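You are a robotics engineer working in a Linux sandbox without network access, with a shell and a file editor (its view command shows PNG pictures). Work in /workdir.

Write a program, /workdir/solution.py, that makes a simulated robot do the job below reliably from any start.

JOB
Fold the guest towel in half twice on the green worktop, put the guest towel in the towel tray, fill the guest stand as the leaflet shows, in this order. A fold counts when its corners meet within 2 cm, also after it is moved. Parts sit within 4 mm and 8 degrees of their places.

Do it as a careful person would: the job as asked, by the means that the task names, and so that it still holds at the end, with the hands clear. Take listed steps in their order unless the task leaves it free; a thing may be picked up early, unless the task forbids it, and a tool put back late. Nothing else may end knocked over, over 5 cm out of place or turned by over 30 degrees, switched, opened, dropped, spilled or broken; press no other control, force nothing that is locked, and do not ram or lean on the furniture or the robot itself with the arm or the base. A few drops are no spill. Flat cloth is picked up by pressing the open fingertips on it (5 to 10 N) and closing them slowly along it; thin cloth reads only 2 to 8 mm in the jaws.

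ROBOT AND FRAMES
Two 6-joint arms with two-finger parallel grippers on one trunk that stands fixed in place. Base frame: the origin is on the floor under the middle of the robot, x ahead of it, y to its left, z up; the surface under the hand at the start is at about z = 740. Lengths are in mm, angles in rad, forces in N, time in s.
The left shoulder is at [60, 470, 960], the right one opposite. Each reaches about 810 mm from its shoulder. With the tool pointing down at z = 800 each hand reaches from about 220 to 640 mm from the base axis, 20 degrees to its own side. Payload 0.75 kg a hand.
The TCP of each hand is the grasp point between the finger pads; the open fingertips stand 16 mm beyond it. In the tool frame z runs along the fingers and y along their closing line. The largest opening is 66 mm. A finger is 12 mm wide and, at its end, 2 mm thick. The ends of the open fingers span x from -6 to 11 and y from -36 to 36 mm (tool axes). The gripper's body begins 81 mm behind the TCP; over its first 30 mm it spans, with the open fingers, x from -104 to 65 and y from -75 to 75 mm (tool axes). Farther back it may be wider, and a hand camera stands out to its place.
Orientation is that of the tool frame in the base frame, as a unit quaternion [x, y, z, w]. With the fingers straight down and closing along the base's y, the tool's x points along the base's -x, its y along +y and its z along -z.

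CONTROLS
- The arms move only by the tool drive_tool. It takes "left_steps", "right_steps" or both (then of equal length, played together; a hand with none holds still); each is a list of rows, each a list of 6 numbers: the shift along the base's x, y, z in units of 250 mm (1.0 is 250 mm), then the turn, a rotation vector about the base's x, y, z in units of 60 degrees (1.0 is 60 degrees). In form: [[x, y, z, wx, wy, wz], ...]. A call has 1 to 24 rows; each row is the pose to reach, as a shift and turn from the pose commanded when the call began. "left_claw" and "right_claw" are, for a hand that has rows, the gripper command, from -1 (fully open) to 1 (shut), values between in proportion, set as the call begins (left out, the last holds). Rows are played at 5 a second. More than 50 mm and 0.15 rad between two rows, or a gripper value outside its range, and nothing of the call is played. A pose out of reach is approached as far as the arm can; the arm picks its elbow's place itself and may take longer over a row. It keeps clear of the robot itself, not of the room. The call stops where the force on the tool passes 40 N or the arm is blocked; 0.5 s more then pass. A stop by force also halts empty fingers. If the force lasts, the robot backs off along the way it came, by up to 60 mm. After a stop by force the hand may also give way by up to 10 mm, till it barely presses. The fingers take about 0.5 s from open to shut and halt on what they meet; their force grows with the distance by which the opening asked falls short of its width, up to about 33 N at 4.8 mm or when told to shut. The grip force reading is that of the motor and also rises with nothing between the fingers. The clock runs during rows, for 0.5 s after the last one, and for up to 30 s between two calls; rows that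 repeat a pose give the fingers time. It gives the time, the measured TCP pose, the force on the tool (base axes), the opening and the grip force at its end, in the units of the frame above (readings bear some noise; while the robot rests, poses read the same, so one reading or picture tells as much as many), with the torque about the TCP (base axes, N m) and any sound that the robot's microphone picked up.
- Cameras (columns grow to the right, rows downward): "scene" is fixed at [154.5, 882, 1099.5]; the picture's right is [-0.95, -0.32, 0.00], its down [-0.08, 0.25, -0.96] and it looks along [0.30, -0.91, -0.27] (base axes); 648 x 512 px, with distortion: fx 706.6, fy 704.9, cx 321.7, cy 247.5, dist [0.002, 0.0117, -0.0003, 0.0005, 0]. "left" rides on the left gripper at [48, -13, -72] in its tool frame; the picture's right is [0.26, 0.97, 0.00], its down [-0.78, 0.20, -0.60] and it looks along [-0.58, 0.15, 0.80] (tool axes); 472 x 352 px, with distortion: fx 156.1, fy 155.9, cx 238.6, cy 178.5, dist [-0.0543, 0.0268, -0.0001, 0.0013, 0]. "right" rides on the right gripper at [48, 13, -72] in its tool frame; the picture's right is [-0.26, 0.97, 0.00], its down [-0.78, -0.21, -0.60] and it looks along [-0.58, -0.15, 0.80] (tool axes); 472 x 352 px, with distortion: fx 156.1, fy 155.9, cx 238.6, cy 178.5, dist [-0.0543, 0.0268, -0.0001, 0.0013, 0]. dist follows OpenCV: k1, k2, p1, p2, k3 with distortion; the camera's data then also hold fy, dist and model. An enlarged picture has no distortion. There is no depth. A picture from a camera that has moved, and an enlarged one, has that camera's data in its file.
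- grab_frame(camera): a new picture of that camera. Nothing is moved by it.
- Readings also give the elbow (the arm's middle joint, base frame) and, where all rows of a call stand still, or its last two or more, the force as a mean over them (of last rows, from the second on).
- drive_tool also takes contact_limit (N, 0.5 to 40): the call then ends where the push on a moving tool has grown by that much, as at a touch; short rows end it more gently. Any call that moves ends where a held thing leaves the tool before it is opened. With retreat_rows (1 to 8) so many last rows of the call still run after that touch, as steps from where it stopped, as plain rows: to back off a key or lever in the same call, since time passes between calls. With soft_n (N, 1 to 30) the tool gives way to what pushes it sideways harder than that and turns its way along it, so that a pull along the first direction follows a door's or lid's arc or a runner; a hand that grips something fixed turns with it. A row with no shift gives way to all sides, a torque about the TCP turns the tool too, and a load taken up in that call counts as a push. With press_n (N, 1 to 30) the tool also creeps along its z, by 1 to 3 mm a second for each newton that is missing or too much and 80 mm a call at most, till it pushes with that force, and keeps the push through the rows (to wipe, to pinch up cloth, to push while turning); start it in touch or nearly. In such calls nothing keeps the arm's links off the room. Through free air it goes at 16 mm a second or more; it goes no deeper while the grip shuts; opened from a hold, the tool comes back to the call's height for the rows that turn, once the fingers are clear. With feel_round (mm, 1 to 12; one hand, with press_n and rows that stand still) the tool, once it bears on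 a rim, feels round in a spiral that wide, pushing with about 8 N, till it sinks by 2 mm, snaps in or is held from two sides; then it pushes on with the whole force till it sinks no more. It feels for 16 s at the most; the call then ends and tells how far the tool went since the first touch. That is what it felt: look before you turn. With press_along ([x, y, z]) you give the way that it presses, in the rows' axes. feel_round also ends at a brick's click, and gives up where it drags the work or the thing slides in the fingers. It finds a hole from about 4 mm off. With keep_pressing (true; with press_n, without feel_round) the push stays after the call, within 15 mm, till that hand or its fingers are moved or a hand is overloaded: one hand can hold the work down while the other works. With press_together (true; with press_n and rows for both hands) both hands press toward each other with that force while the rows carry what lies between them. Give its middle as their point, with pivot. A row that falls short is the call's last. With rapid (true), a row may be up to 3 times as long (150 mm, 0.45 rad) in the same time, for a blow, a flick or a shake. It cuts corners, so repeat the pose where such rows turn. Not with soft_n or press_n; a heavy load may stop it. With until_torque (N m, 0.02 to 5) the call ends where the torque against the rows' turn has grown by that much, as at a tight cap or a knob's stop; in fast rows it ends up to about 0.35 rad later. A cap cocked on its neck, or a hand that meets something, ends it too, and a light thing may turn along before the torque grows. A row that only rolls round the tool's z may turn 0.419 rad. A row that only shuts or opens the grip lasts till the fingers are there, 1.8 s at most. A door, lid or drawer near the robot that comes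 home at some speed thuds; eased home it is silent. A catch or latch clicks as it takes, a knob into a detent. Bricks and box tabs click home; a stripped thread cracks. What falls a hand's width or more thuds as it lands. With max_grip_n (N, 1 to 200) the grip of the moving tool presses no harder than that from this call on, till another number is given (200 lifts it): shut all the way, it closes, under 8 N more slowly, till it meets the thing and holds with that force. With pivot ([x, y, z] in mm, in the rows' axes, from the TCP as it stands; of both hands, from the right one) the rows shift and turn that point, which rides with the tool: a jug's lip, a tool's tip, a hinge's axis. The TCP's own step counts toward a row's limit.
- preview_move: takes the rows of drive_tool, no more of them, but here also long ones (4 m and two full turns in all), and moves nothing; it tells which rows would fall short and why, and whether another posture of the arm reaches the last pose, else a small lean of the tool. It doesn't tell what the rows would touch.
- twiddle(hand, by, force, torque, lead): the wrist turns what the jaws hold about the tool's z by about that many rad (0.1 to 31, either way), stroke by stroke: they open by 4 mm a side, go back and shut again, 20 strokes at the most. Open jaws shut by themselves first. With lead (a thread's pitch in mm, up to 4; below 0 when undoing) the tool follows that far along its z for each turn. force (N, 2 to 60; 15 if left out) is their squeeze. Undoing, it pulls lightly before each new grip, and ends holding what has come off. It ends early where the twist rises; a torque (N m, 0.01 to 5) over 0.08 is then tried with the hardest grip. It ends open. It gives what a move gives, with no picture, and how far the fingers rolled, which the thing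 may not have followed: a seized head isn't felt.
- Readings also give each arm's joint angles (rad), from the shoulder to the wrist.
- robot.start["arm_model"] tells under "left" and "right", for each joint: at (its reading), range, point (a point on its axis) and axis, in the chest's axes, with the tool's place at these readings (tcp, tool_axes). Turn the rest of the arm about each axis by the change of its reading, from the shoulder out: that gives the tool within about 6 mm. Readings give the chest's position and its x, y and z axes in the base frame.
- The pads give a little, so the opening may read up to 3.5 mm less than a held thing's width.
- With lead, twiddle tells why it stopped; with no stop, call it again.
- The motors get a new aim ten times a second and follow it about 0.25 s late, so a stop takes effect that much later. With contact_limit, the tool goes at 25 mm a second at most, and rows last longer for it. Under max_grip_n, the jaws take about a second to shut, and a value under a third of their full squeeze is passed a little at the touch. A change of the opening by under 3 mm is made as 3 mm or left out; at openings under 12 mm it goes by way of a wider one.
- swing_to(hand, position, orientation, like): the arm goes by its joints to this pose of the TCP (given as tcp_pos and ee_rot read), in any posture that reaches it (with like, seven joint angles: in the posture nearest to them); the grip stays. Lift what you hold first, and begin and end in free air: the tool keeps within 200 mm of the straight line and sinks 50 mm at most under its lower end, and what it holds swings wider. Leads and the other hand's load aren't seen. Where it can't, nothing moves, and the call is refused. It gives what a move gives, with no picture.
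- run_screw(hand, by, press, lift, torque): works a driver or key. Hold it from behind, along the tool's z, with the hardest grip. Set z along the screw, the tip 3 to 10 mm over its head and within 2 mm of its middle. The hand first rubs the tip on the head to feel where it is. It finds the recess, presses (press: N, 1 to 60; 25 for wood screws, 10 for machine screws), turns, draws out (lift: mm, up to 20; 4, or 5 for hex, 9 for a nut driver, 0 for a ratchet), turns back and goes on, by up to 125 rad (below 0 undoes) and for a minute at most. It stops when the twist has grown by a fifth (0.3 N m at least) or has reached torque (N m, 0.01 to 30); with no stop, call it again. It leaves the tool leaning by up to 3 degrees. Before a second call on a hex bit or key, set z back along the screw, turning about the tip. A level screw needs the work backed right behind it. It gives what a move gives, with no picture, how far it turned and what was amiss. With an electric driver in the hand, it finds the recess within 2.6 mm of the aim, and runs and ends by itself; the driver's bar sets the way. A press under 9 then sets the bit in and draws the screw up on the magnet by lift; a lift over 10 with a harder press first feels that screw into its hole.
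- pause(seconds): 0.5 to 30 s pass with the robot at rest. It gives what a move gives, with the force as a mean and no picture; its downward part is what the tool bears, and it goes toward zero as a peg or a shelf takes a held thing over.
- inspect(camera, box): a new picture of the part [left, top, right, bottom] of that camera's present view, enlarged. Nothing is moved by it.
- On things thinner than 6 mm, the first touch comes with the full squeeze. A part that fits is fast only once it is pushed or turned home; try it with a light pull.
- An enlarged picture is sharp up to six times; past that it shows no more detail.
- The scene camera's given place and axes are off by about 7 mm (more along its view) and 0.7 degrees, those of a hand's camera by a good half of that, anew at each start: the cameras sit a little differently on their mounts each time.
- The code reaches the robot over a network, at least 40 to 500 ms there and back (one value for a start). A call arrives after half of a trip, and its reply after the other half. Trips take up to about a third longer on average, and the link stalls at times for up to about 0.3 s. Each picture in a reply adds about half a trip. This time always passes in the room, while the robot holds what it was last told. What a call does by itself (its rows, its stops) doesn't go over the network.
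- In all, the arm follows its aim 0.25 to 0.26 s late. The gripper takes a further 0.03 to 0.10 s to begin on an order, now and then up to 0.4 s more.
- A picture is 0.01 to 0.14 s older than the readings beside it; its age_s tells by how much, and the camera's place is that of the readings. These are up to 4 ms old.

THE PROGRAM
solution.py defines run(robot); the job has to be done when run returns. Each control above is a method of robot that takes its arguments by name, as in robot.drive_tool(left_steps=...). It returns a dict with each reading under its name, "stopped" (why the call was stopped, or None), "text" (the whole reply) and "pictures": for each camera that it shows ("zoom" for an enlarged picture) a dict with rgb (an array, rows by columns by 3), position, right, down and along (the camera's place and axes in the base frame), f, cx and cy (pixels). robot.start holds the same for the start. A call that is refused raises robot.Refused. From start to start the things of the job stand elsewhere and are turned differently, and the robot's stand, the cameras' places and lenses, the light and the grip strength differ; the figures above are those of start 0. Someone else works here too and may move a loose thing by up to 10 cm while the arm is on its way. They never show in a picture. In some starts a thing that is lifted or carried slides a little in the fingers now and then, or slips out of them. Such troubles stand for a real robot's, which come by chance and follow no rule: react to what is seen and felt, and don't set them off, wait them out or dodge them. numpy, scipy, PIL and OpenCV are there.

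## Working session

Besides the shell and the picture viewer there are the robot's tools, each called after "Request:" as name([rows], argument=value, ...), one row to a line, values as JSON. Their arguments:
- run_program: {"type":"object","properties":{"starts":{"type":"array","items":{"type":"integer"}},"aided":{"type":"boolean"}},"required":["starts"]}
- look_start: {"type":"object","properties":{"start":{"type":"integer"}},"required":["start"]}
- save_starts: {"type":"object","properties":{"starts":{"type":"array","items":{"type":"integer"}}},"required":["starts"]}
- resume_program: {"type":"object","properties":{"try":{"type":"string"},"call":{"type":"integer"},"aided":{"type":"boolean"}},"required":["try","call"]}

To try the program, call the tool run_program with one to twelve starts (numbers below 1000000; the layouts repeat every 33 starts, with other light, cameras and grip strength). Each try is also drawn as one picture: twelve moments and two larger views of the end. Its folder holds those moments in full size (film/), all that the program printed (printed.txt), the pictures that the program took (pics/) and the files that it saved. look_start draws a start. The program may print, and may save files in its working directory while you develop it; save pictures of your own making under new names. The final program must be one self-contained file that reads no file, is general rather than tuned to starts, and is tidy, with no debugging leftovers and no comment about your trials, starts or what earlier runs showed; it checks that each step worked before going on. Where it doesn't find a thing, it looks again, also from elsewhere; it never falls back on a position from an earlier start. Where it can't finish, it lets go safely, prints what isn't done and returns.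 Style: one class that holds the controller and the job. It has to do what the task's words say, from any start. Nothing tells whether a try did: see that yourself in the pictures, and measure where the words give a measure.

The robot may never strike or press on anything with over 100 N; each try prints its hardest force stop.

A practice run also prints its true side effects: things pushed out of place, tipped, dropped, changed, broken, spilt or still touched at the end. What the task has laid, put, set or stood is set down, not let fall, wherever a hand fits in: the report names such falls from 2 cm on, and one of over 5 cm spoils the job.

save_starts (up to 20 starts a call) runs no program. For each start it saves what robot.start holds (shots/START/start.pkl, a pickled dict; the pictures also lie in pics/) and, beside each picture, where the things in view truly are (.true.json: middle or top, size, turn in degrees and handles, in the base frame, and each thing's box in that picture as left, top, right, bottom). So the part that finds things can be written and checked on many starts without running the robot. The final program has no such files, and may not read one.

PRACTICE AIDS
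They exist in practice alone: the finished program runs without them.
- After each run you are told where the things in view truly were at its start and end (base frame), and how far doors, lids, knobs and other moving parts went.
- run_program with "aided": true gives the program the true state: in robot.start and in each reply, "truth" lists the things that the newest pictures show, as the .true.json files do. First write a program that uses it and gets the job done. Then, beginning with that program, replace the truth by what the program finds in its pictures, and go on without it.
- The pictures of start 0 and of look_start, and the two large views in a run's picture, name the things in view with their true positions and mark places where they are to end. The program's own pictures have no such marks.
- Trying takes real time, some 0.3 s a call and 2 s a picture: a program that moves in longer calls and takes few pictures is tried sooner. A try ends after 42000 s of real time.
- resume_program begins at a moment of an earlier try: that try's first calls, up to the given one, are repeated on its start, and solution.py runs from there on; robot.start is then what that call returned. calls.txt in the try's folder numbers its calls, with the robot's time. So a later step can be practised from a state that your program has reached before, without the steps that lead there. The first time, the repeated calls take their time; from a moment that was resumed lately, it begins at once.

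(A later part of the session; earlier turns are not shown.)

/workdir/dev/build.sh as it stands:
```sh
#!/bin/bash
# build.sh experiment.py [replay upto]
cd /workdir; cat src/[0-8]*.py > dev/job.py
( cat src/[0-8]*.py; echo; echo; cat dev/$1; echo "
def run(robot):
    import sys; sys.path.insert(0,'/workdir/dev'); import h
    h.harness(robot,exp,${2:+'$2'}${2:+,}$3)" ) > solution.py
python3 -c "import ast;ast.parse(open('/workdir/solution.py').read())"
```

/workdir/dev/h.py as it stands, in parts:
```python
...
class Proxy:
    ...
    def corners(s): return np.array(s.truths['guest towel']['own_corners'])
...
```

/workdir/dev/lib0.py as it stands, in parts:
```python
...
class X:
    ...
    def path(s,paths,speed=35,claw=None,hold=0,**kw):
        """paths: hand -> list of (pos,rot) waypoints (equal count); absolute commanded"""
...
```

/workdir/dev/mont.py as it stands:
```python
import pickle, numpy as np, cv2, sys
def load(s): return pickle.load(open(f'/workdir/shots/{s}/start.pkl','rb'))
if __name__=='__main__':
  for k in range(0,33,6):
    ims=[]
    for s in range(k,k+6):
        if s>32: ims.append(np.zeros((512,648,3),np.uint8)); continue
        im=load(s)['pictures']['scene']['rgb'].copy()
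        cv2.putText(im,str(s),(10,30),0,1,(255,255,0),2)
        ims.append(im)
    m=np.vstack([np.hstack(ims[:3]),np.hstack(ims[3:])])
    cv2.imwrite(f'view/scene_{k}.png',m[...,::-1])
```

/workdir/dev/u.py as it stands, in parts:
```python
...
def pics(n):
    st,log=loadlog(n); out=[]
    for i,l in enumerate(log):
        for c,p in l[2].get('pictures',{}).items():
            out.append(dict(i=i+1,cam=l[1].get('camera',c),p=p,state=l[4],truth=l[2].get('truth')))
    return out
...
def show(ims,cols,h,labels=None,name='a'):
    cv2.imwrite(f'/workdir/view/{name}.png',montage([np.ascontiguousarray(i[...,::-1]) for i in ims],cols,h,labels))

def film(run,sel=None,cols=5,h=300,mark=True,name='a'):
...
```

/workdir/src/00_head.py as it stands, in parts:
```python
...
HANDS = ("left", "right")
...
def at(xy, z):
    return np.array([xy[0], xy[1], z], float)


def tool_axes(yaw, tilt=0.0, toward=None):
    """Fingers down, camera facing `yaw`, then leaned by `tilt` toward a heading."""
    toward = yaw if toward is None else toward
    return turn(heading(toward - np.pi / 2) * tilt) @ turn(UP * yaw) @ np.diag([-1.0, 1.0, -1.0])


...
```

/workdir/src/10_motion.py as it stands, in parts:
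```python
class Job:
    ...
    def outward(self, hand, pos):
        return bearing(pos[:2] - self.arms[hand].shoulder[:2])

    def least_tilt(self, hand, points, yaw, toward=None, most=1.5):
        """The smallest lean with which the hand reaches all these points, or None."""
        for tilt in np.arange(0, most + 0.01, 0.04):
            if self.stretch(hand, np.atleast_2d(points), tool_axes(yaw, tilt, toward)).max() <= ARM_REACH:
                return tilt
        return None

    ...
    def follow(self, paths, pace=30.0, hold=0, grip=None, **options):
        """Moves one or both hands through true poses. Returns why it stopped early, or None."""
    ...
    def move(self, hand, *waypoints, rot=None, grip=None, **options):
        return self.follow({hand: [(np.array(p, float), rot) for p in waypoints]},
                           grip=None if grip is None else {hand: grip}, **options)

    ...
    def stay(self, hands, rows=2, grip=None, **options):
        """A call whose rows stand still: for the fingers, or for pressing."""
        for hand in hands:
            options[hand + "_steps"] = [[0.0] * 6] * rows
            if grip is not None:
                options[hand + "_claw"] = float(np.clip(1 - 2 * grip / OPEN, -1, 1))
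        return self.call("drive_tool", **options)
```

```bash
cd /workdir && cat dev/pnp.py dev/m.py dev/kin.py; cat shots/3/pics/000_scene.true.json | head -c 5000; ls runs/005_start19; cat runs/005_start19/printed.txt | tail -30
```

```text
from kin import *
from scipy.ndimage import map_coordinates, gaussian_filter
from scipy.optimize import least_squares
def stand_model():
    P=[];N=[];K=[]
    for u,v,r in [(-78,40,14.3),(-26,40,14.3),(26,40,14.3),(78,40,14.3),(-68,-27,25.8),(72,-26.5,22.3)]:
        for a in np.linspace(0,2*np.pi,int(r*1.6),endpoint=False):
            P.append((u+r*np.cos(a),v+r*np.sin(a),21));N.append((np.cos(a),np.sin(a),0));K.append(0)
    for (cu,cv,hu,hv,z,k,m) in [(4.5,-27,17.5,27.5,21,0,4),(0,0,104,63,22,1,2),(0,0,104,63,0,2,2)]:
        for sg in(-1,1):
            for t in np.arange(-hu+m,hu-m,4): P.append((cu+t,cv+sg*hv,z));N.append((0,sg,0));K.append(k)
            for t in np.arange(-hv+m,hv-m,4): P.append((cu+sg*hu,cv+t,z));N.append((sg,0,0));K.append(k)
    return np.array(P,float),np.array(N,float),np.array(K)
def fit(p,t,R,c,dbg=False):
    im=p['rgb'].astype(np.float32)+4
    L=gaussian_filter(np.log(im.mean(2)),0.7); W=gaussian_filter(np.log(im[...,0]/im[...,1]),0.7)
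    dark=cv2.dilate((im.max(2)<45).astype(np.uint8),np.ones((7,7)))
    P,N,K=stand_model(); Rz=Rot.from_euler('z',t['yaw'],degrees=True).as_matrix()
    P=P@Rz.T+[*t['centre'][:2],740]; N=N@Rz.T; Tn=np.cross([0,0,1],N)
    R0,c0=R.copy(),c.copy(); x=np.zeros(6)
    f=lambda x:(R0@Rot.from_rotvec(x[:3]/200).as_matrix().T,c0+x[3:]+np.cross(x[:3]/200,c0-P.mean(0))*0)
    # coarse: shift search
    best=None
    for rad in (14,10,6,4,3,2,2):
        R,c=f(x); facing=((c-P)*N).sum(1)>0
        uv=proj(p,P,R,c); tg=proj(p,P+Tn,R,c)-uv; n=np.c_[tg[:,1],-tg[:,0]]; n/=np.linalg.norm(n,axis=1)[:,None]+1e-9
        n*=np.sign(((proj(p,P+N,R,c)-uv)*n).sum(1))[:,None]
        ok=((K==0)|((K==1)&~facing)|((K==2)&facing&(rad>3)))&(uv[:,0]>3)&(uv[:,0]<im.shape[1]-4)&(uv[:,1]>3)&(uv[:,1]<im.shape[0]-4)
        if rad>6: ok&=K>0
        s=np.arange(-rad-1,rad+1.01,0.25); S=uv[:,None]+s[None,:,None]*n[:,None]
        g=lambda I,o=1:map_coordinates(I,[S[...,1],S[...,0]],order=o,mode='nearest')
        prof=np.where((K==0)[:,None],g(L),-g(W)*1.5); d=prof[:,8:]-prof[:,:-8]; d[g(dark,0)[:,4:-4]>0]=0
        j=d.argmax(1); ok&=(d.max(1)>0.1)&(j>0)&(j<d.shape[1]-1)
        tgt=uv+s[4:-4][j][:,None]*n
        res=lambda x:np.r_[((proj(p,P[ok],*f(x))-tgt[ok])*n[ok]).sum(1),x*0.02]
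        x=least_squares(res,x,loss='soft_l1' if rad>4 else 'cauchy',f_scale=rad/5).x
    r=res(x)[:-6]
    return (*f(x),np.median(np.abs(r)),ok.sum(),(np.abs(r)<0.7).mean())
if __name__=='__main__':
  np.set_printoptions(precision=1)
  for run in sys.argv[1:]:
    st,log=loadlog(run); T=truth0(int(rundir(run).split('start')[1])); ims=[]; print(run)
    for q in pics(run):
        if q['cam']!='left': continue
        p=q['p']; R=np.array([p['right'],p['down'],p['along']]); R=Rot.from_matrix(R).as_matrix(); c=p['position']
        R1,c1,m,n,fr=fit(p,T['guest stand'],R,c)
        D=R1.T@R; tcp=np.array(q['state']['left_tcp_pos']); tcp1=c1+D@(tcp-c)
        A=Arm(st['arm_model']['left']); qq=Q(q['state'],'left'); Rt=Rot.from_quat(q['state']['left_ee_rot']).as_matrix()
        qa=A.ik(tcp,Rt,qq); qb=A.ik(tcp1,D@Rt,qq)
        print(q['i'],np.round(qq,2).tolist(),'rot',np.degrees(Rot.from_matrix(D).as_rotvec()),'tcp',tcp1-tcp,'dq',np.round((qb-qa)*1e3).astype(int),'%.2f %d %.2f'%(m,n,fr))
        ims.append(draw(p['rgb'].copy(),p,wires(T)[0:],R=R1,c=c1))
  show(ims[:12],4,300)
#!/usr/bin/env python3
"""m.py out cols height files... : montage"""
import sys, cv2, numpy as np, os
def montage(ims,cols,h,labels=None):
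    out=[]
    for i,im in enumerate(ims):
        im=cv2.resize(im,(int(im.shape[1]*h/im.shape[0]),h),interpolation=cv2.INTER_AREA if im.shape[0]>h else cv2.INTER_CUBIC)
        if labels: cv2.putText(im,labels[i],(4,16),0,0.5,(0,255,255),1,cv2.LINE_AA)
        out.append(im)
    w=max(i.shape[1] for i in out)
    out=[np.pad(i,((0,0),(0,w-i.shape[1]),(0,0))) for i in out]
    while len(out)%cols: out.append(np.zeros_like(out[0]))
    return np.vstack([np.hstack(out[i:i+cols]) for i in range(0,len(out),cols)])
if __name__=='__main__':
    fs=sys.argv[4:]
    cv2.imwrite('/workdir/view/'+sys.argv[1]+'.png',montage([cv2.imread(f) for f in fs],int(sys.argv[2]),int(sys.argv[3]),[os.path.basename(f)[:-4] for f in fs]))
from u import *
IDX=[0,1,3,4,5,6]
class Arm:
    def __init__(s,m,chest=np.array([0,0,960.])):
        s.at=np.array(m['at'])[IDX]; s.pt=np.array(m['point'])[IDX]+chest; a=np.array(m['axis'])[IDX]; s.ax=a/np.linalg.norm(a,axis=1)[:,None]
        s.tcp=np.array(m['tcp'])+chest; s.R=Rot.from_matrix(np.array(m['tool_axes']).T).as_matrix(); s.rng=np.array(m['range'])[IDX]
    def fk(s,q,full=False):
        R=np.eye(3); t=np.zeros(3); A=[];P=[]
        for i in range(6):
            A.append(R@s.ax[i]); P.append(R@s.pt[i]+t)
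            Ri=cv2.Rodrigues(s.ax[i]*(q[i]-s.at[i]))[0]
            t=t+R@(s.pt[i]-Ri@s.pt[i]); R=R@Ri
        p=R@s.tcp+t; A=np.array(A);P=np.array(P)
        if full: return p,R@s.R,np.vstack([np.cross(A,p-P).T,A.T]),A,P
        return p,R@s.R
    def ik(s,p,R,q):
        q=np.array(q,float)
        for i in range(30):
            p0,R0,J,_,_=s.fk(q,True); e=np.r_[p-p0,cv2.Rodrigues(R@R0.T)[0].ravel()]
            d=np.linalg.solve(J,e); q+=d*min(1,0.3/max(1e-9,np.abs(d).max()))
            if np.abs(d).max()<1e-6: break
        return q
def Q(st,h): return np.array(st[h+'_joint angles'])[IDX]
{"time_s": 0.0, "things": [{"name": "guest towel", "centre": [350.0, -191.0, 764.0], "corners": [[235.0, -242.0, 753.0], [498.0, -218.0, 743.0], [489.0, -184.0, 757.0], [292.0, -92.0, 757.0]], "top_z": 802.0, "own_corners": [[278.0, -198.0, 743.0], [363.0, -255.0, 743.0], [498.0, -218.0, 743.0], [274.0, -187.0, 797.0]], "lies_open": 0.23, "box": [328, 213, 401, 250]}, {"name": "green worktop", "top": [558.0, -110.0, 740.0], "size": [1320.0, 730.0], "yaw": -88.0}, {"name": "cotton pot", "centre": [273.0, 176.0, 761.0], "size": [42.0, 42.0, 42.0], "yaw": 0.0, "tilt": 0, "foot_top_z": [740.0, 782.0], "box": [339, 286, 353, 305]}, {"name": "guest tumbler", "centre": [331.0, 344.0, 776.0], "size": [51.0, 51.0, 72.0], "yaw": -80.0, "tilt": 0, "foot_top_z": [740.0, 812.0], "box": [298, 306, 316, 335]}, {"name": "wrapped guest soap", "centre": [564.0, -67.0, 754.0], "size": [32.0, 52.0, 28.0], "yaw": -83.0, "tilt": 0, "foot_top_z": [740.0, 768.0], "box": [287, 227, 303, 239]}, {"name": "blue miniature", "centre": [498.0, 38.0, 777.0], "size": [26.0, 26.0, 75.0], "yaw": -5.0, "tilt": 0, "foot_top_z": [740.0, 815.0], "box": [295, 238, 303, 260]}, {"name": "yellow miniature", "centre": [381.0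, 426.0, 777.0], "size": [26.0, 26.0, 75.0], "yaw": -95.0, "tilt": 0, "foot_top_z": [740.0, 815.0], "box": [274, 322, 284, 346]}, {"name": "red miniature", "centre": [387.0, 219.0, 777.0], "size": [26.0, 26.0, 75.0], "yaw": 82.0, "tilt": 0, "foot_top_z": [740.0, 815.0], "box": [302, 279, 312, 302]}, {"name": "purple miniature", "centre": [293.0, 43.0, 777.0], "size": [26.0, 26.0, 75.0], "yaw": 64.0, "tilt": 0, "foot_top_z": [740.0, 815.0], "box": [352, 254, 360, 277]}, {"name": "pot lid", "centre": [272.0, -59.0, 747.0], "size": [49.0, 49.0, 14.0], "yaw": 155.0, "tilt": 0, "foot_top_z": [740.0, 754.0], "box": [365, 251, 371, 262]}, {"name": "tumbler cover", "centre": [476.0, -47.0, 747.0], "size": [58.0, 58.0, 14.0], "yaw": -95.0, "tilt": 0, "foot_top_z": [740.0, 754.0], "box": [307, 237, 324, 251]}, {"name": "guest stand", "centre": [485.0, 232.0, 751.0], "size": [208.0, 126.0, 22.0], "yaw": -88.0, "tilt": 0, "foot_top_z": [740.0, 762.0], "box": [244, 265, 308, 319]}]}calls.txt
film
film.png
log.pkl
pics
printed.txt
solution.py
 towel [[374, -274, 743], [462, -324, 743], [597, -309, 743], [380, -255, 794]] 0.22 {}
 6 t 6.1 real 9 right [ 583.4 -307.1  799.7] err [-2.5 -2.8  0.6] [ 0.5  0.2 -0.5] F [-16.8, -5.6, 0.7] w 42.9 0.0
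 10 t 9.4 real 21 right [ 580.7 -306.3  763.3] err [-2.8 -0.4  2.1] [ 0.5 -0.2 -0.1] F [-9.5, -2.4, 4.1] w 42.9 0.0
pressed 13 t 11.6 real 30 right [ 581.3 -306.   758.4] err [-2.2 -0.1 -2.8] [ 0.7 -0.2 -0. ] F [-18.1, -6.0, 11.6] w 42.9 0.1
close 14 t 12.9 real 37 right [ 581.7 -303.3  758.3] err [-1.8  2.6 -2.9] [ 0.9 -0.6  0.1] F [-4.5, -0.2, 12.3] w 27.0 0.6
close 15 t 14.1 real 44 right [ 582.  -300.9  758.4] err [-1.5  5.  -2.8] [ 1.1 -0.7  0.1] F [1.2, 3.2, 12.1] w 13.5 3.7
close 16 t 20.0 real 81 right [ 582.1 -301.5  759.3] err [-1.4  4.4 -1.9] [ 1.  -0.7  0.1] F [-3.0, 0.2, 11.0] w 6.8 13.2
 towel [[374, -274, 743], [462, -324, 743], [589, -303, 748], [380, -252, 792]] 0.23 {}
 19 t 21.8 real 91 right [ 551.7 -313.3  838.2] err [ -0.5  -5.9 -26.8] [-0.6  1.9  0.2] F [18.2, 5.9, -3.7] w 2.3 33.6
 towel [[374, -274, 742], [462, -324, 743], [556, -315, 828], [377, -250, 789]] 0.21 {}
 21 t 23.6 real 98 right [ 452.7 -274.9  980.4] err [  2.7  -4.9 -19.6] [-1.1  1.5  0. ] F [15.2, 6.3, 1.2] w 2.3 33.1
 towel [[374, -274, 743], [461, -325, 743], [456, -276, 971], [373, -283, 784]] 0.15 {}
 23 t 25.8 real 108 right [ 425.4 -274.6 1185.5] err [  5.4  -4.6 -34.5] [-0.6  0.5  0. ] F [-18.3, -9.9, -18.6] w 2.3 33.1
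 towel [[367, -263, 743], [423, -313, 788], [430, -278, 1176], [370, -218, 987]] 0.11 {}
 25 t 29.5 real 119 left [ 378.   100.7 1007.9] err [-2.   0.7  7.9] [-0.5  0.6 -0.9] F [0.7, -1.4, 4.7] w 65.9 0.0
 27 t 32.5 real 131 right [ 426.5 -273.4 1185.2] err [  6.5  -3.4 -34.8] [-0.4  0.2 -0.8] F [0.6, 1.6, 3.5] w 2.1 33.3
 towel [[375, -278, 743], [484, -290, 789], [429, -273, 1176], [361, -280, 982]] 0.11 {}
 29 t 35.5 real 142 right [ 427.3 -273.  1183.9] err [  7.3  -3.  -36.1] [-0.3  0.6 -0.3] F [-12.0, -5.7, -12.0] w 2.1 32.7
 towel [[396, -307, 743], [480, -246, 787], [425, -271, 1175], [383, -324, 980]] 0.11 {}
 31 t 38.6 real 153 right [ 427.9 -272.9 1182.6] err [  7.9  -2.9 -37.4] [-0.3  0.7 -0.4] F [-11.0, -5.2, -10.7] w 2.1 32.8
 towel [[422, -316, 743], [444, -213, 786], [422, -273, 1174], [430, -339, 979]] 0.11 {}
```

View /workdir/view/scene_0.png

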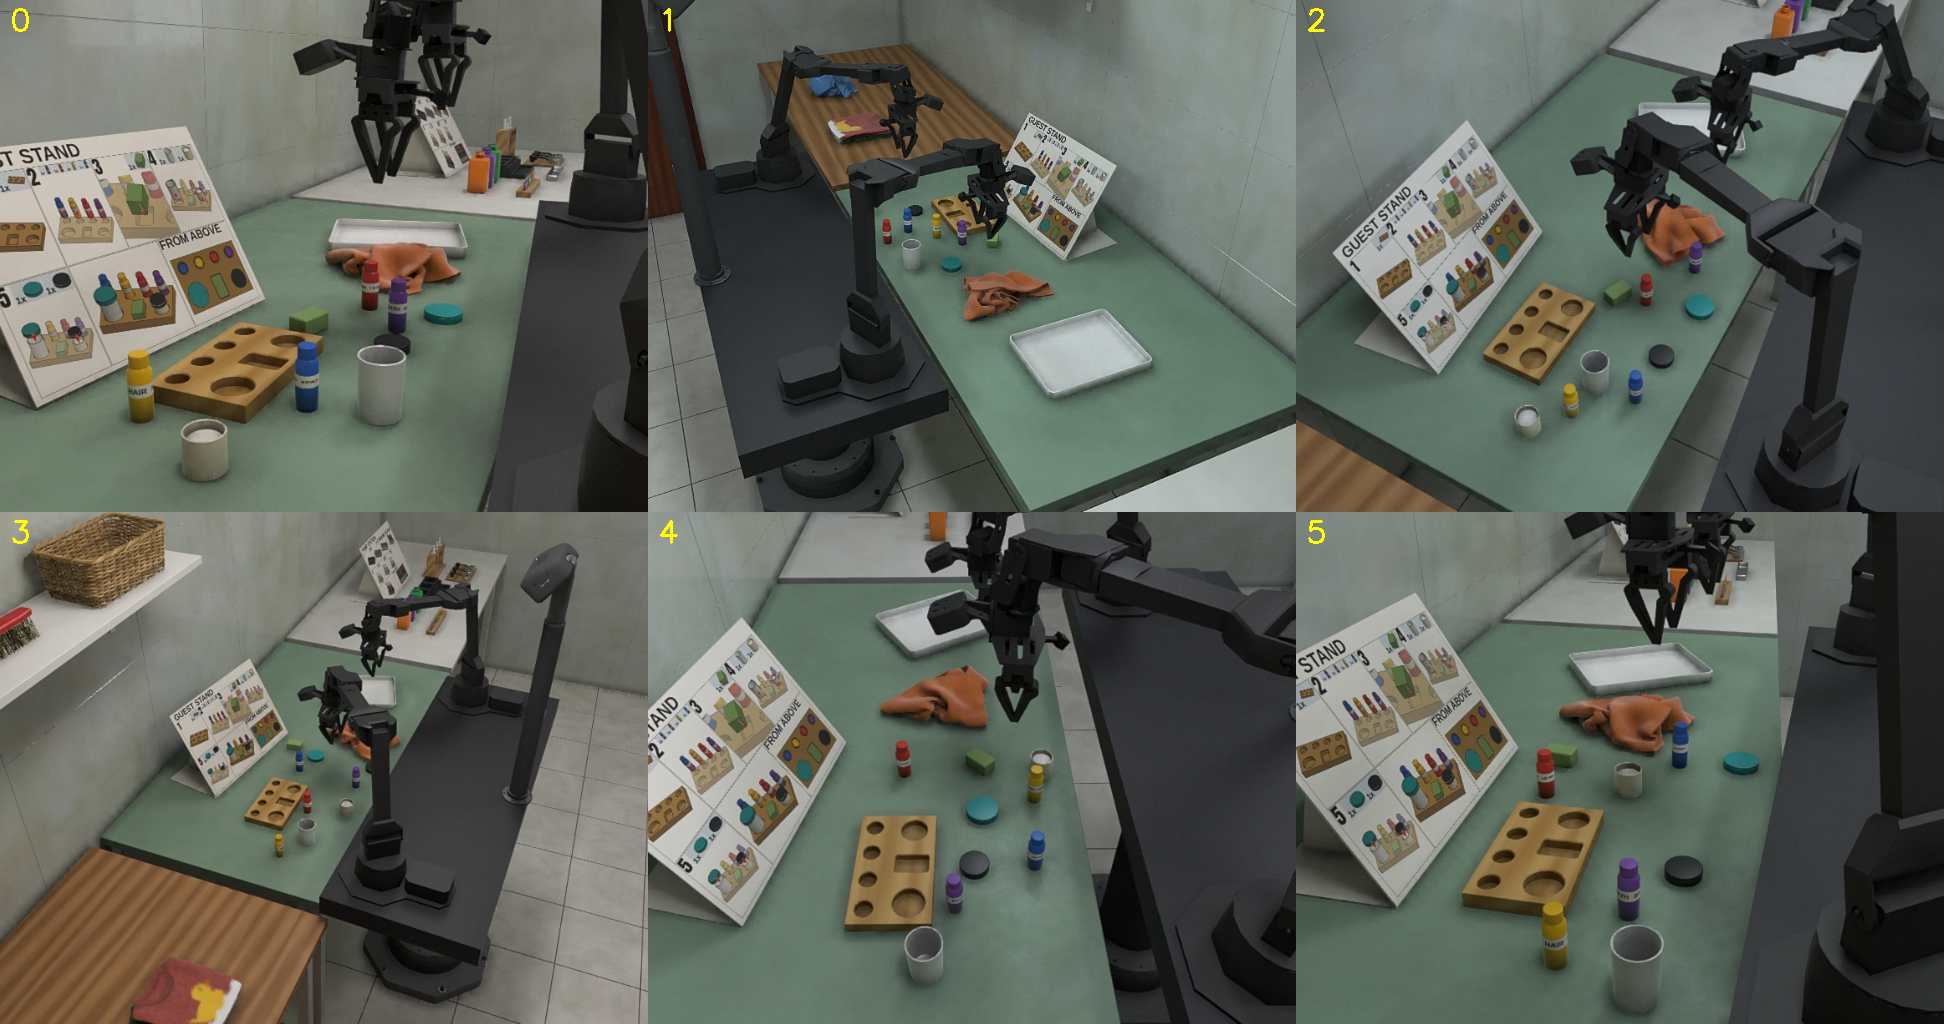

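```bash
cd /workdir/dev && python3 -c "
from u import *
for r in ['3_10','4_19','6_0','6_13','6_24','7_25']:
    P=pics(r); print(r,[(q['i'],q['cam'][0],[int(v) for v in q['state'][(q['cam'] if q['cam']!='scene' else 'left')+'_tcp_pos']]) for q in P][:30])
film('6_13',lambda q:q['cam']!='scene',4,352,False)
"; cat e3.py
```

```text
def exp(x):
    rng=np.random.default_rng(2)
    x.path({'left':[([250,500,1050],orient(0))],'right':[([300,-450,1050],orient(0))]})
    x.pic('scene')
    c=np.array(x.truth('guest stand')['centre']); szoom(x,c,120)
    for n in ['cotton pot','guest tumbler','blue miniature','pot lid','tumbler cover','wrapped guest soap']:
        t=x.truth(n)
        if t: szoom(x,t['centre'],60)
    h='left'
    for base,yaw in ((c+[-20,0,130],0),(c+[-170,0,140],-40)):
        x.go(h,base,orient(yaw)); x.pic(h)
        for k in range(24):
            d=rng.normal(size=3)*rng.choice([1.5,3,6,12])
            p=x.cmd[h][0]+d-0.2*(x.cmd[h][0]-base)
            x.go(h,p,orient(yaw),hold=int(rng.choice([0,0,2])))
            if k%3==0: x.call('pause',seconds=0.5)
            if k%4==0: x.pic(h)Traceback (most recent call last):
  File "<string>", line 4, in <module>
    P=pics(r); print(r,[(q['i'],q['cam'][0],[int(v) for v in q['state'][(q['cam'] if q['cam']!='scene' else 'left')+'_tcp_pos']]) for q in P][:30])
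  File "/workdir/dev/u.py", line 13, in pics
    st,log=loadlog(n); out=[]
           ~~~~~~~^^^
  File "/workdir/dev/u.py", line 11, in loadlog
    st,log=pickle.load(open(rundir(n)+'/log.pkl','rb')); return unstrip(st),[(l[0],l[1],unstrip(l[2]),l[3],l[4]) for l in log]
                       ~~~~^^^^^^^^^^^^^^^^^^^^^^^^^^^
FileNotFoundError: [Errno 2] No such file or directory: '/workdir/runs/003_start10/log.pkl'
```

View /workdir/view/a.png

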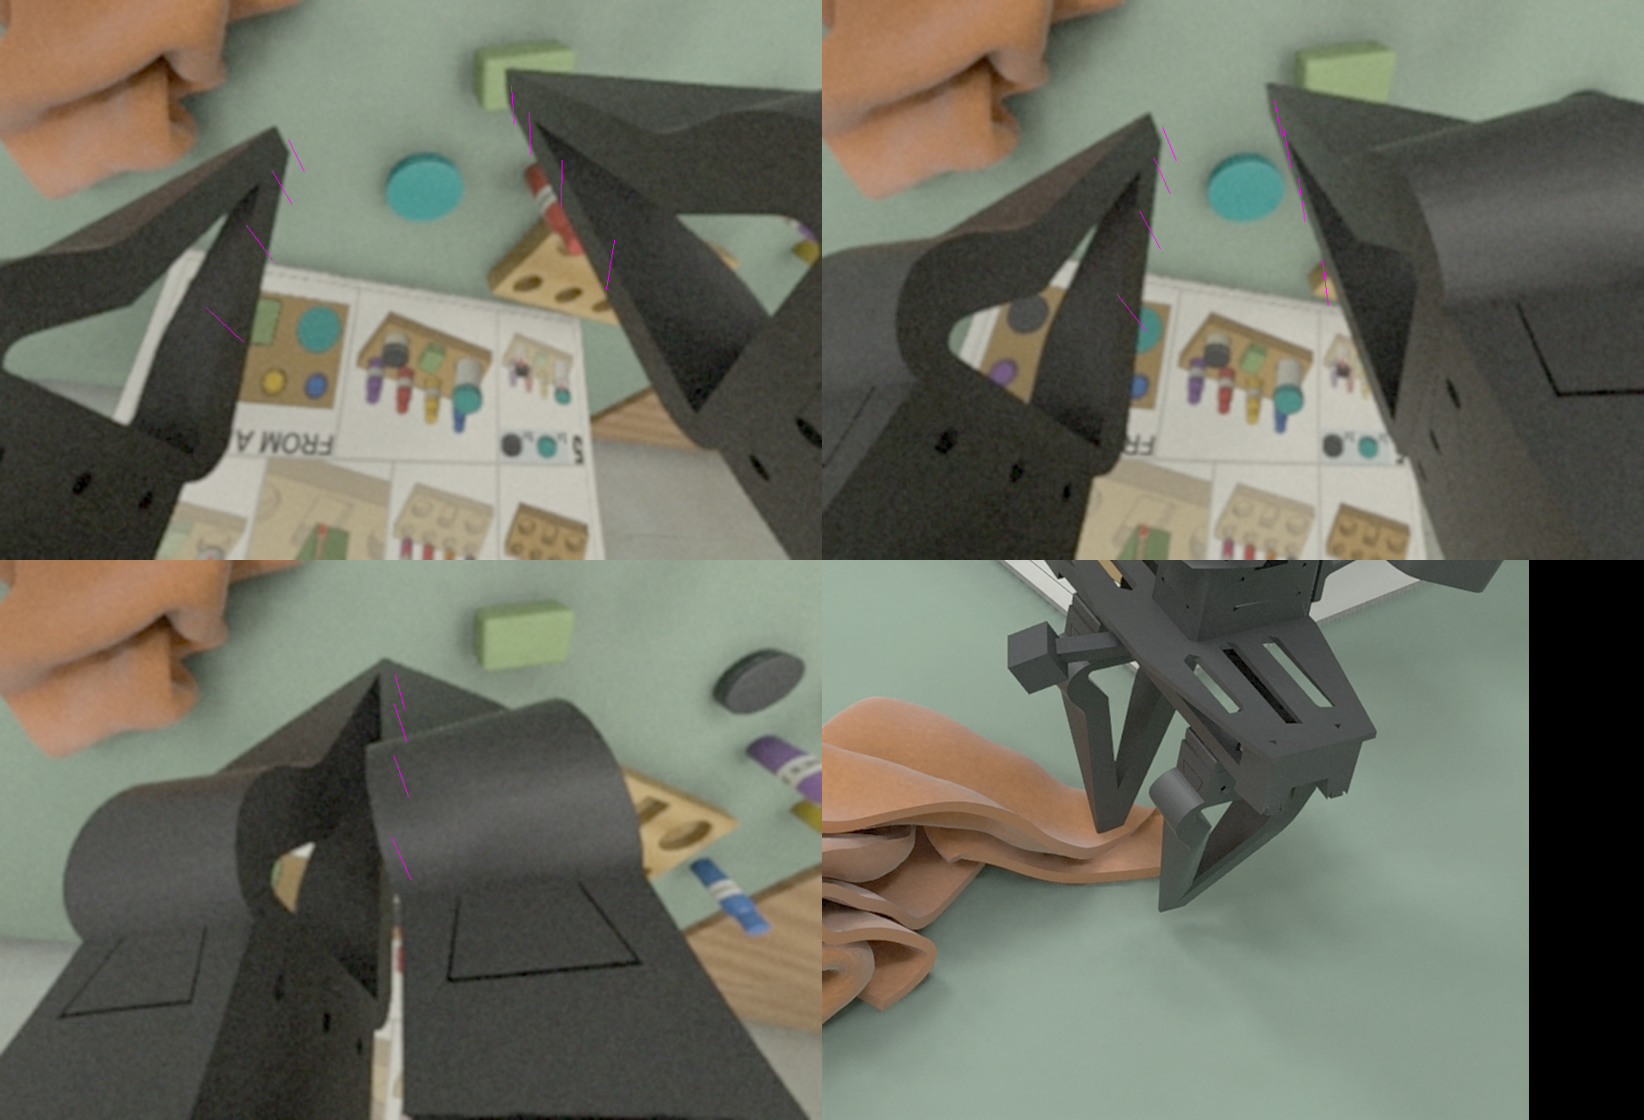

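```bash
cd /workdir/dev && python3 -c "
from u import *
for r in ['4_19','6_0','6_13','6_24','7_25']:
    P=pics(r); print(r,[(q['i'],q['cam'][0],[int(v) for v in q['state'][(q['cam'] if q['cam']!='scene' else 'left')+'_tcp_pos']]) for q in P][:20])
ims=[]
from mont import load
for s in (0,1,2,3,4,5):
    d=load(s)
    ims+=[d['pictures']['left']['rgb'],d['pictures']['right']['rgb']]
show(ims,4,352)
"
```

```text
4_19 [(3, 'l', [330, 199, 994]), (5, 'l', [425, 202, 904]), (7, 'l', [495, 153, 883]), (9, 'l', [494, 252, 867]), (11, 'l', [446, 154, 894]), (13, 'l', [446, 153, 903]), (15, 'l', [399, 54, 903]), (17, 'l', [398, 52, 902]), (19, 'l', [347, 352, 900]), (21, 'l', [452, 153, 997]), (23, 'l', [444, 112, 881]), (25, 'l', [439, 409, 892]), (27, 'l', [424, 212, 900]), (30, 'r', [327, -202, 1002]), (32, 'r', [396, -102, 901]), (34, 'r', [400, -52, 900]), (36, 'r', [448, -101, 901]), (38, 'r', [496, -200, 884]), (40, 'r', [372, -71, 988]), (42, 'r', [467, -72, 867])]
6_0 [(2, 's', [251, 500, 1056]), (3, 's', [251, 500, 1056]), (4, 's', [251, 500, 1056]), (5, 's', [251, 500, 1056]), (6, 's', [251, 500, 1056]), (7, 's', [251, 500, 1056]), (8, 's', [251, 500, 1056]), (9, 's', [251, 500, 1056]), (11, 'l', [469, 166, 884]), (14, 'l', [470, 165, 882]), (20, 'l', [484, 170, 878]), (26, 'l', [473, 167, 883]), (33, 'l', [461, 179, 877]), (39, 'l', [474, 171, 877]), (45, 'l', [476, 171, 879]), (51, 'l', [322, 165, 886]), (54, 'l', [321, 162, 886]), (60, 'l', [323, 166, 897]), (66, 'l', [324, 155, 906]), (73, 'l', [321, 164, 894])]
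6_13 [(2, 's', [255, 498, 1053]), (3, 's', [255, 498, 1053]), (4, 's', [255, 498, 1053]), (5, 's', [255, 498, 1053]), (6, 's', [255, 498, 1053]), (7, 's', [255, 498, 1053]), (8, 's', [255, 498, 1053]), (9, 's', [255, 498, 1053]), (11, 'l', [517, 326, 881]), (14, 'l', [518, 324, 881]), (20, 'l', [530, 331, 871]), (26, 'l', [520, 329, 882]), (33, 'l', [507, 338, 876]), (39, 'l', [522, 331, 876]), (45, 'l', [522, 331, 875]), (51, 'l', [369, 326, 888]), (54, 'l', [370, 321, 888]), (60, 'l', [372, 327, 901]), (66, 'l', [373, 318, 908]), (73, 'l', [369, 324, 897])]
6_24 [(2, 's', [251, 497, 1056]), (3, 's', [251, 497, 1056]), (4, 's', [251, 497, 1056]), (5, 's', [251, 497, 1056]), (6, 's', [251, 497, 1056]), (7, 's', [251, 497, 1056]), (8, 's', [251, 497, 1056]), (9, 's', [251, 497, 1056]), (11, 'l', [525, 272, 881]), (14, 'l', [527, 271, 881]), (20, 'l', [537, 277, 869]), (26, 'l', [529, 278, 880]), (33, 'l', [516, 287, 875]), (39, 'l', [531, 279, 877]), (45, 'l', [531, 280, 874]), (51, 'l', [377, 275, 888]), (54, 'l', [379, 269, 888]), (60, 'l', [380, 275, 897]), (66, 'l', [381, 265, 906]), (73, 'l', [378, 272, 897])]
7_25 [(7, 's', [355, 219, 1029]), (10, 's', [355, 219, 1029]), (12, 'l', [372, -78, 885]), (18, 's', [314, -33, 972]), (20, 's', [297, -22, 1005]), (21, 'l', [297, -22, 1005]), (22, 'r', [632, -283, 999]), (25, 's', [241, -92, 768]), (28, 'r', [578, -354, 969]), (29, 's', [241, -92, 768])]
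```

View /workdir/view/a.png

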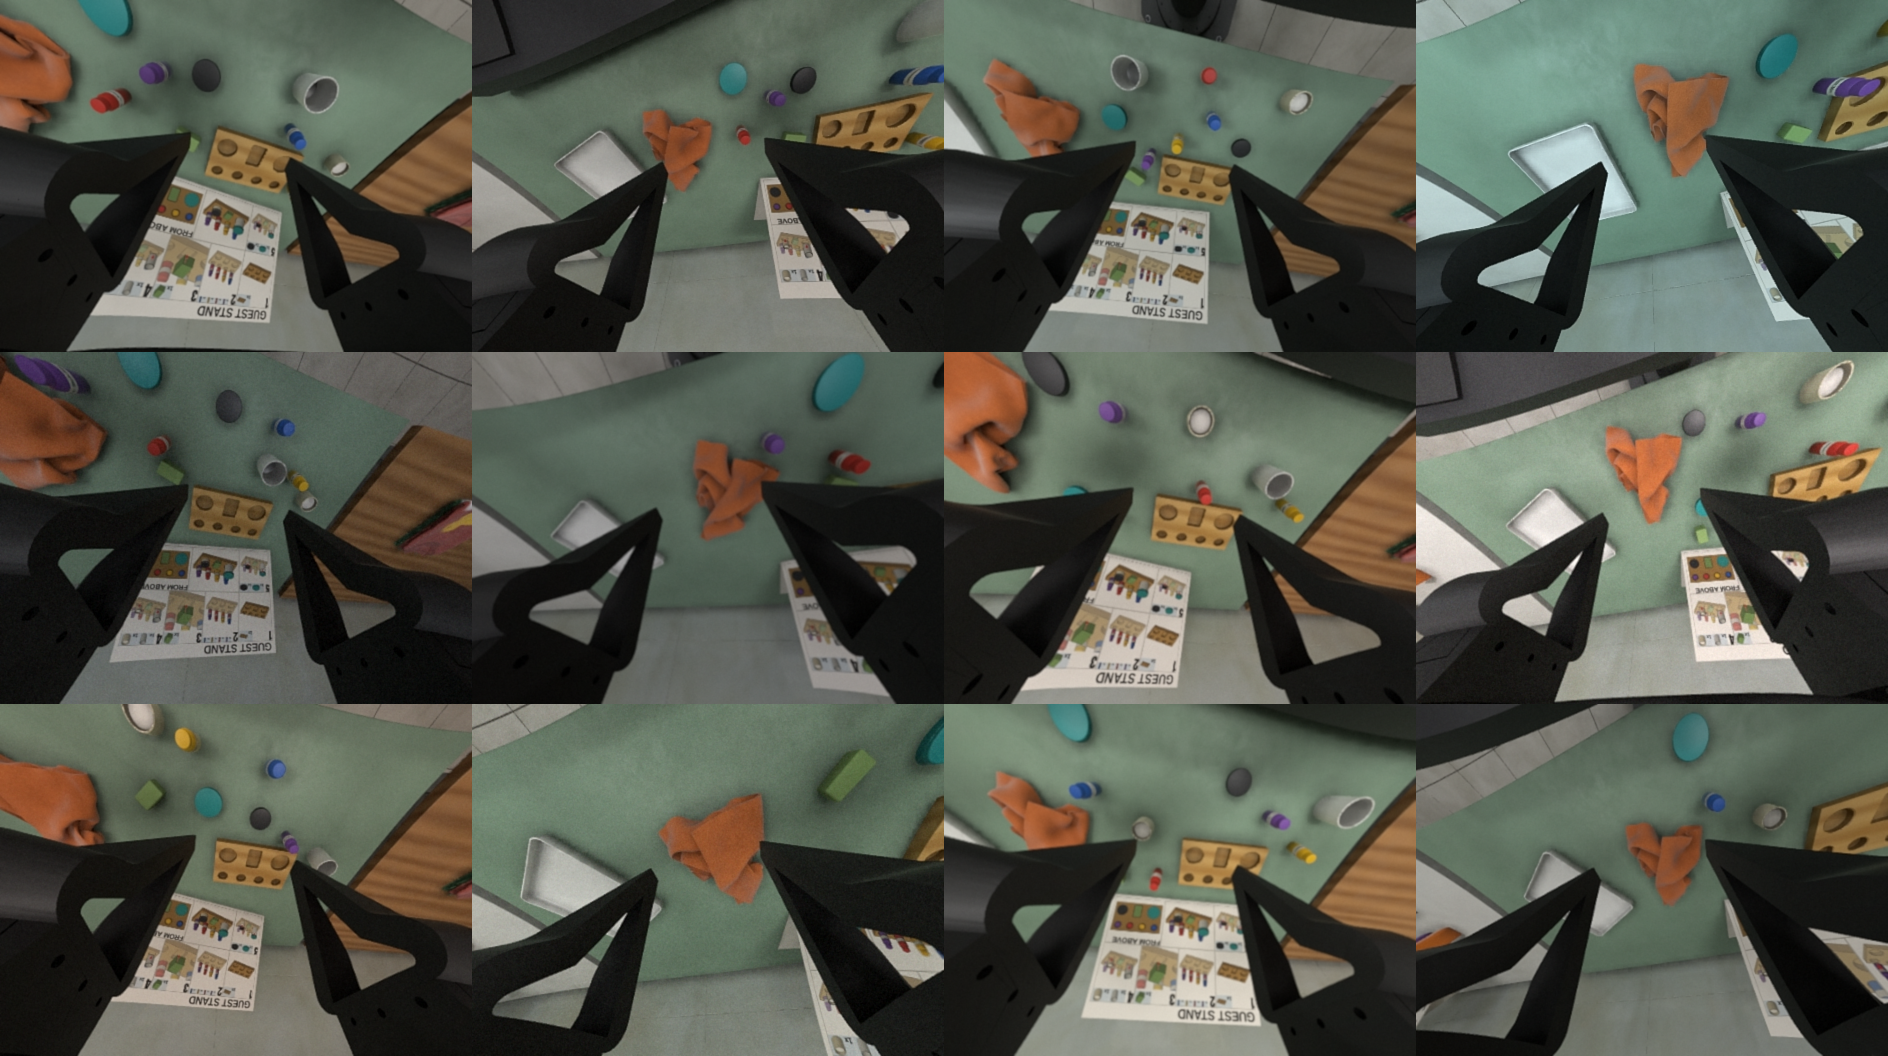

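```bash
cd /workdir && sed -i '/^class Failure/,/^$/d' src/00_head.py && python3 - <<'E'
import re
s=open('/workdir/src/00_head.py').read()
s=re.sub(r'\n{3,}$','\n\n\n',s)
open('/workdir/src/00_head.py','w').write(s)
E
tail -8 src/00_head.py
cat > dev/s1.py <<'E'
def exp(x):
    j=Job(x); T=x.truths
    def go(goals,grip=None):
        j.follow({h:[(np.array(p,float),tool_axes(y,t))] for h,(p,y,t) in goals.items()},pace=45,hold=2,grip=grip)
        for h in goals: x.grab_frame(camera=h)
    go({'left':([300,330,1000],0,0.15),'right':([320,-330,1000],0,0.15)}); x.grab_frame(camera='scene')
    for w in (66,40,16):
        j.stay(HANDS,3,grip=w)
        for h in HANDS: x.inspect(camera=h,box=[157,110,315,228])
    go({'left':([400,380,980],0.3,0.45),'right':([380,-100,990],0.7,0.35)},grip={'left':66,'right':66})
    go({'left':([330,100,980],-0.7,0.3),'right':([430,-380,980],-0.2,0.5)})
    go({'left':([330,250,960],-0.1,0.0),'right':([330,-180,960],0.2,0.0)})
    rng=np.random.default_rng(int(T['guest stand']['centre'][0]))
    names=['blue miniature','yellow miniature','red miniature','purple miniature','wrapped guest soap','guest tumbler','cotton pot','tumbler cover','pot lid']
    j.move('right',[330,-400,1000],rot=tool_axes(0,0.2),pace=45)
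    for n in list(rng.permutation(names)[:5])+['guest stand']*2:
        p=at(T[n]['centre'],865 if n!='guest stand' else 850+rng.uniform(0,30)); 
        yaw=j.outward('left',p)+rng.uniform(-.6,.6); t=j.least_tilt('left',p,yaw,most=0.6)
        if t is None: continue
        go({'left':(p,yaw,max(t,0.25 if n=='guest stand' else 0))})
    x.inspect(camera='left',box=[118,40,354,216])
    j.move('left',[300,330,1000],rot=tool_axes(0,0.2),pace=45)
    c=x.corners()[2]; p=at(c,870); yaw=j.outward('right',p)
    go({'right':(p,yaw,j.least_tilt('right',p,yaw))})
E
dev/build.sh s1.py; python3 -c "
import sys; sys.path.insert(0,'dev')
from mont import load
d=load(3); p=d['pictures']['left']; print({k:v for k,v in p.items() if k!='rgb'}); print(d['left_tcp_pos'],d['left_ee_rot'],d['left_joint angles'],d['chest position'])"
```

```text
def tool_axes(yaw, tilt=0.0, toward=None):
    """Fingers down, camera facing `yaw`, then leaned by `tilt` toward a heading."""
    toward = yaw if toward is None else toward
    return turn(heading(toward - np.pi / 2) * tilt) @ turn(UP * yaw) @ np.diag([-1.0, 1.0, -1.0])


{'position': array([ 274.2,  133.6, 1085.1]), 'right': array([-0.2534,  0.9673,  0.0093]), 'down': array([0.7813, 0.199 , 0.5916]), 'along': array([ 0.5704,  0.1572, -0.8061]), 'f': 156.1, 'cx': 238.6, 'cy': 178.5, 'fy': 155.9, 'dist': array([-0.0543,  0.0268, -0.0001,  0.0013,  0.    ]), 'model': 'radial', 'age_s': 0.028}
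[321.8, 146.9, 1011.5] [0.001, 1.0, 0.004, -0.004] [0.888, 0.206, 0.0, 1.466, 0.003, 1.482, 0.887] [0.1, 0.1, 960.1]
```

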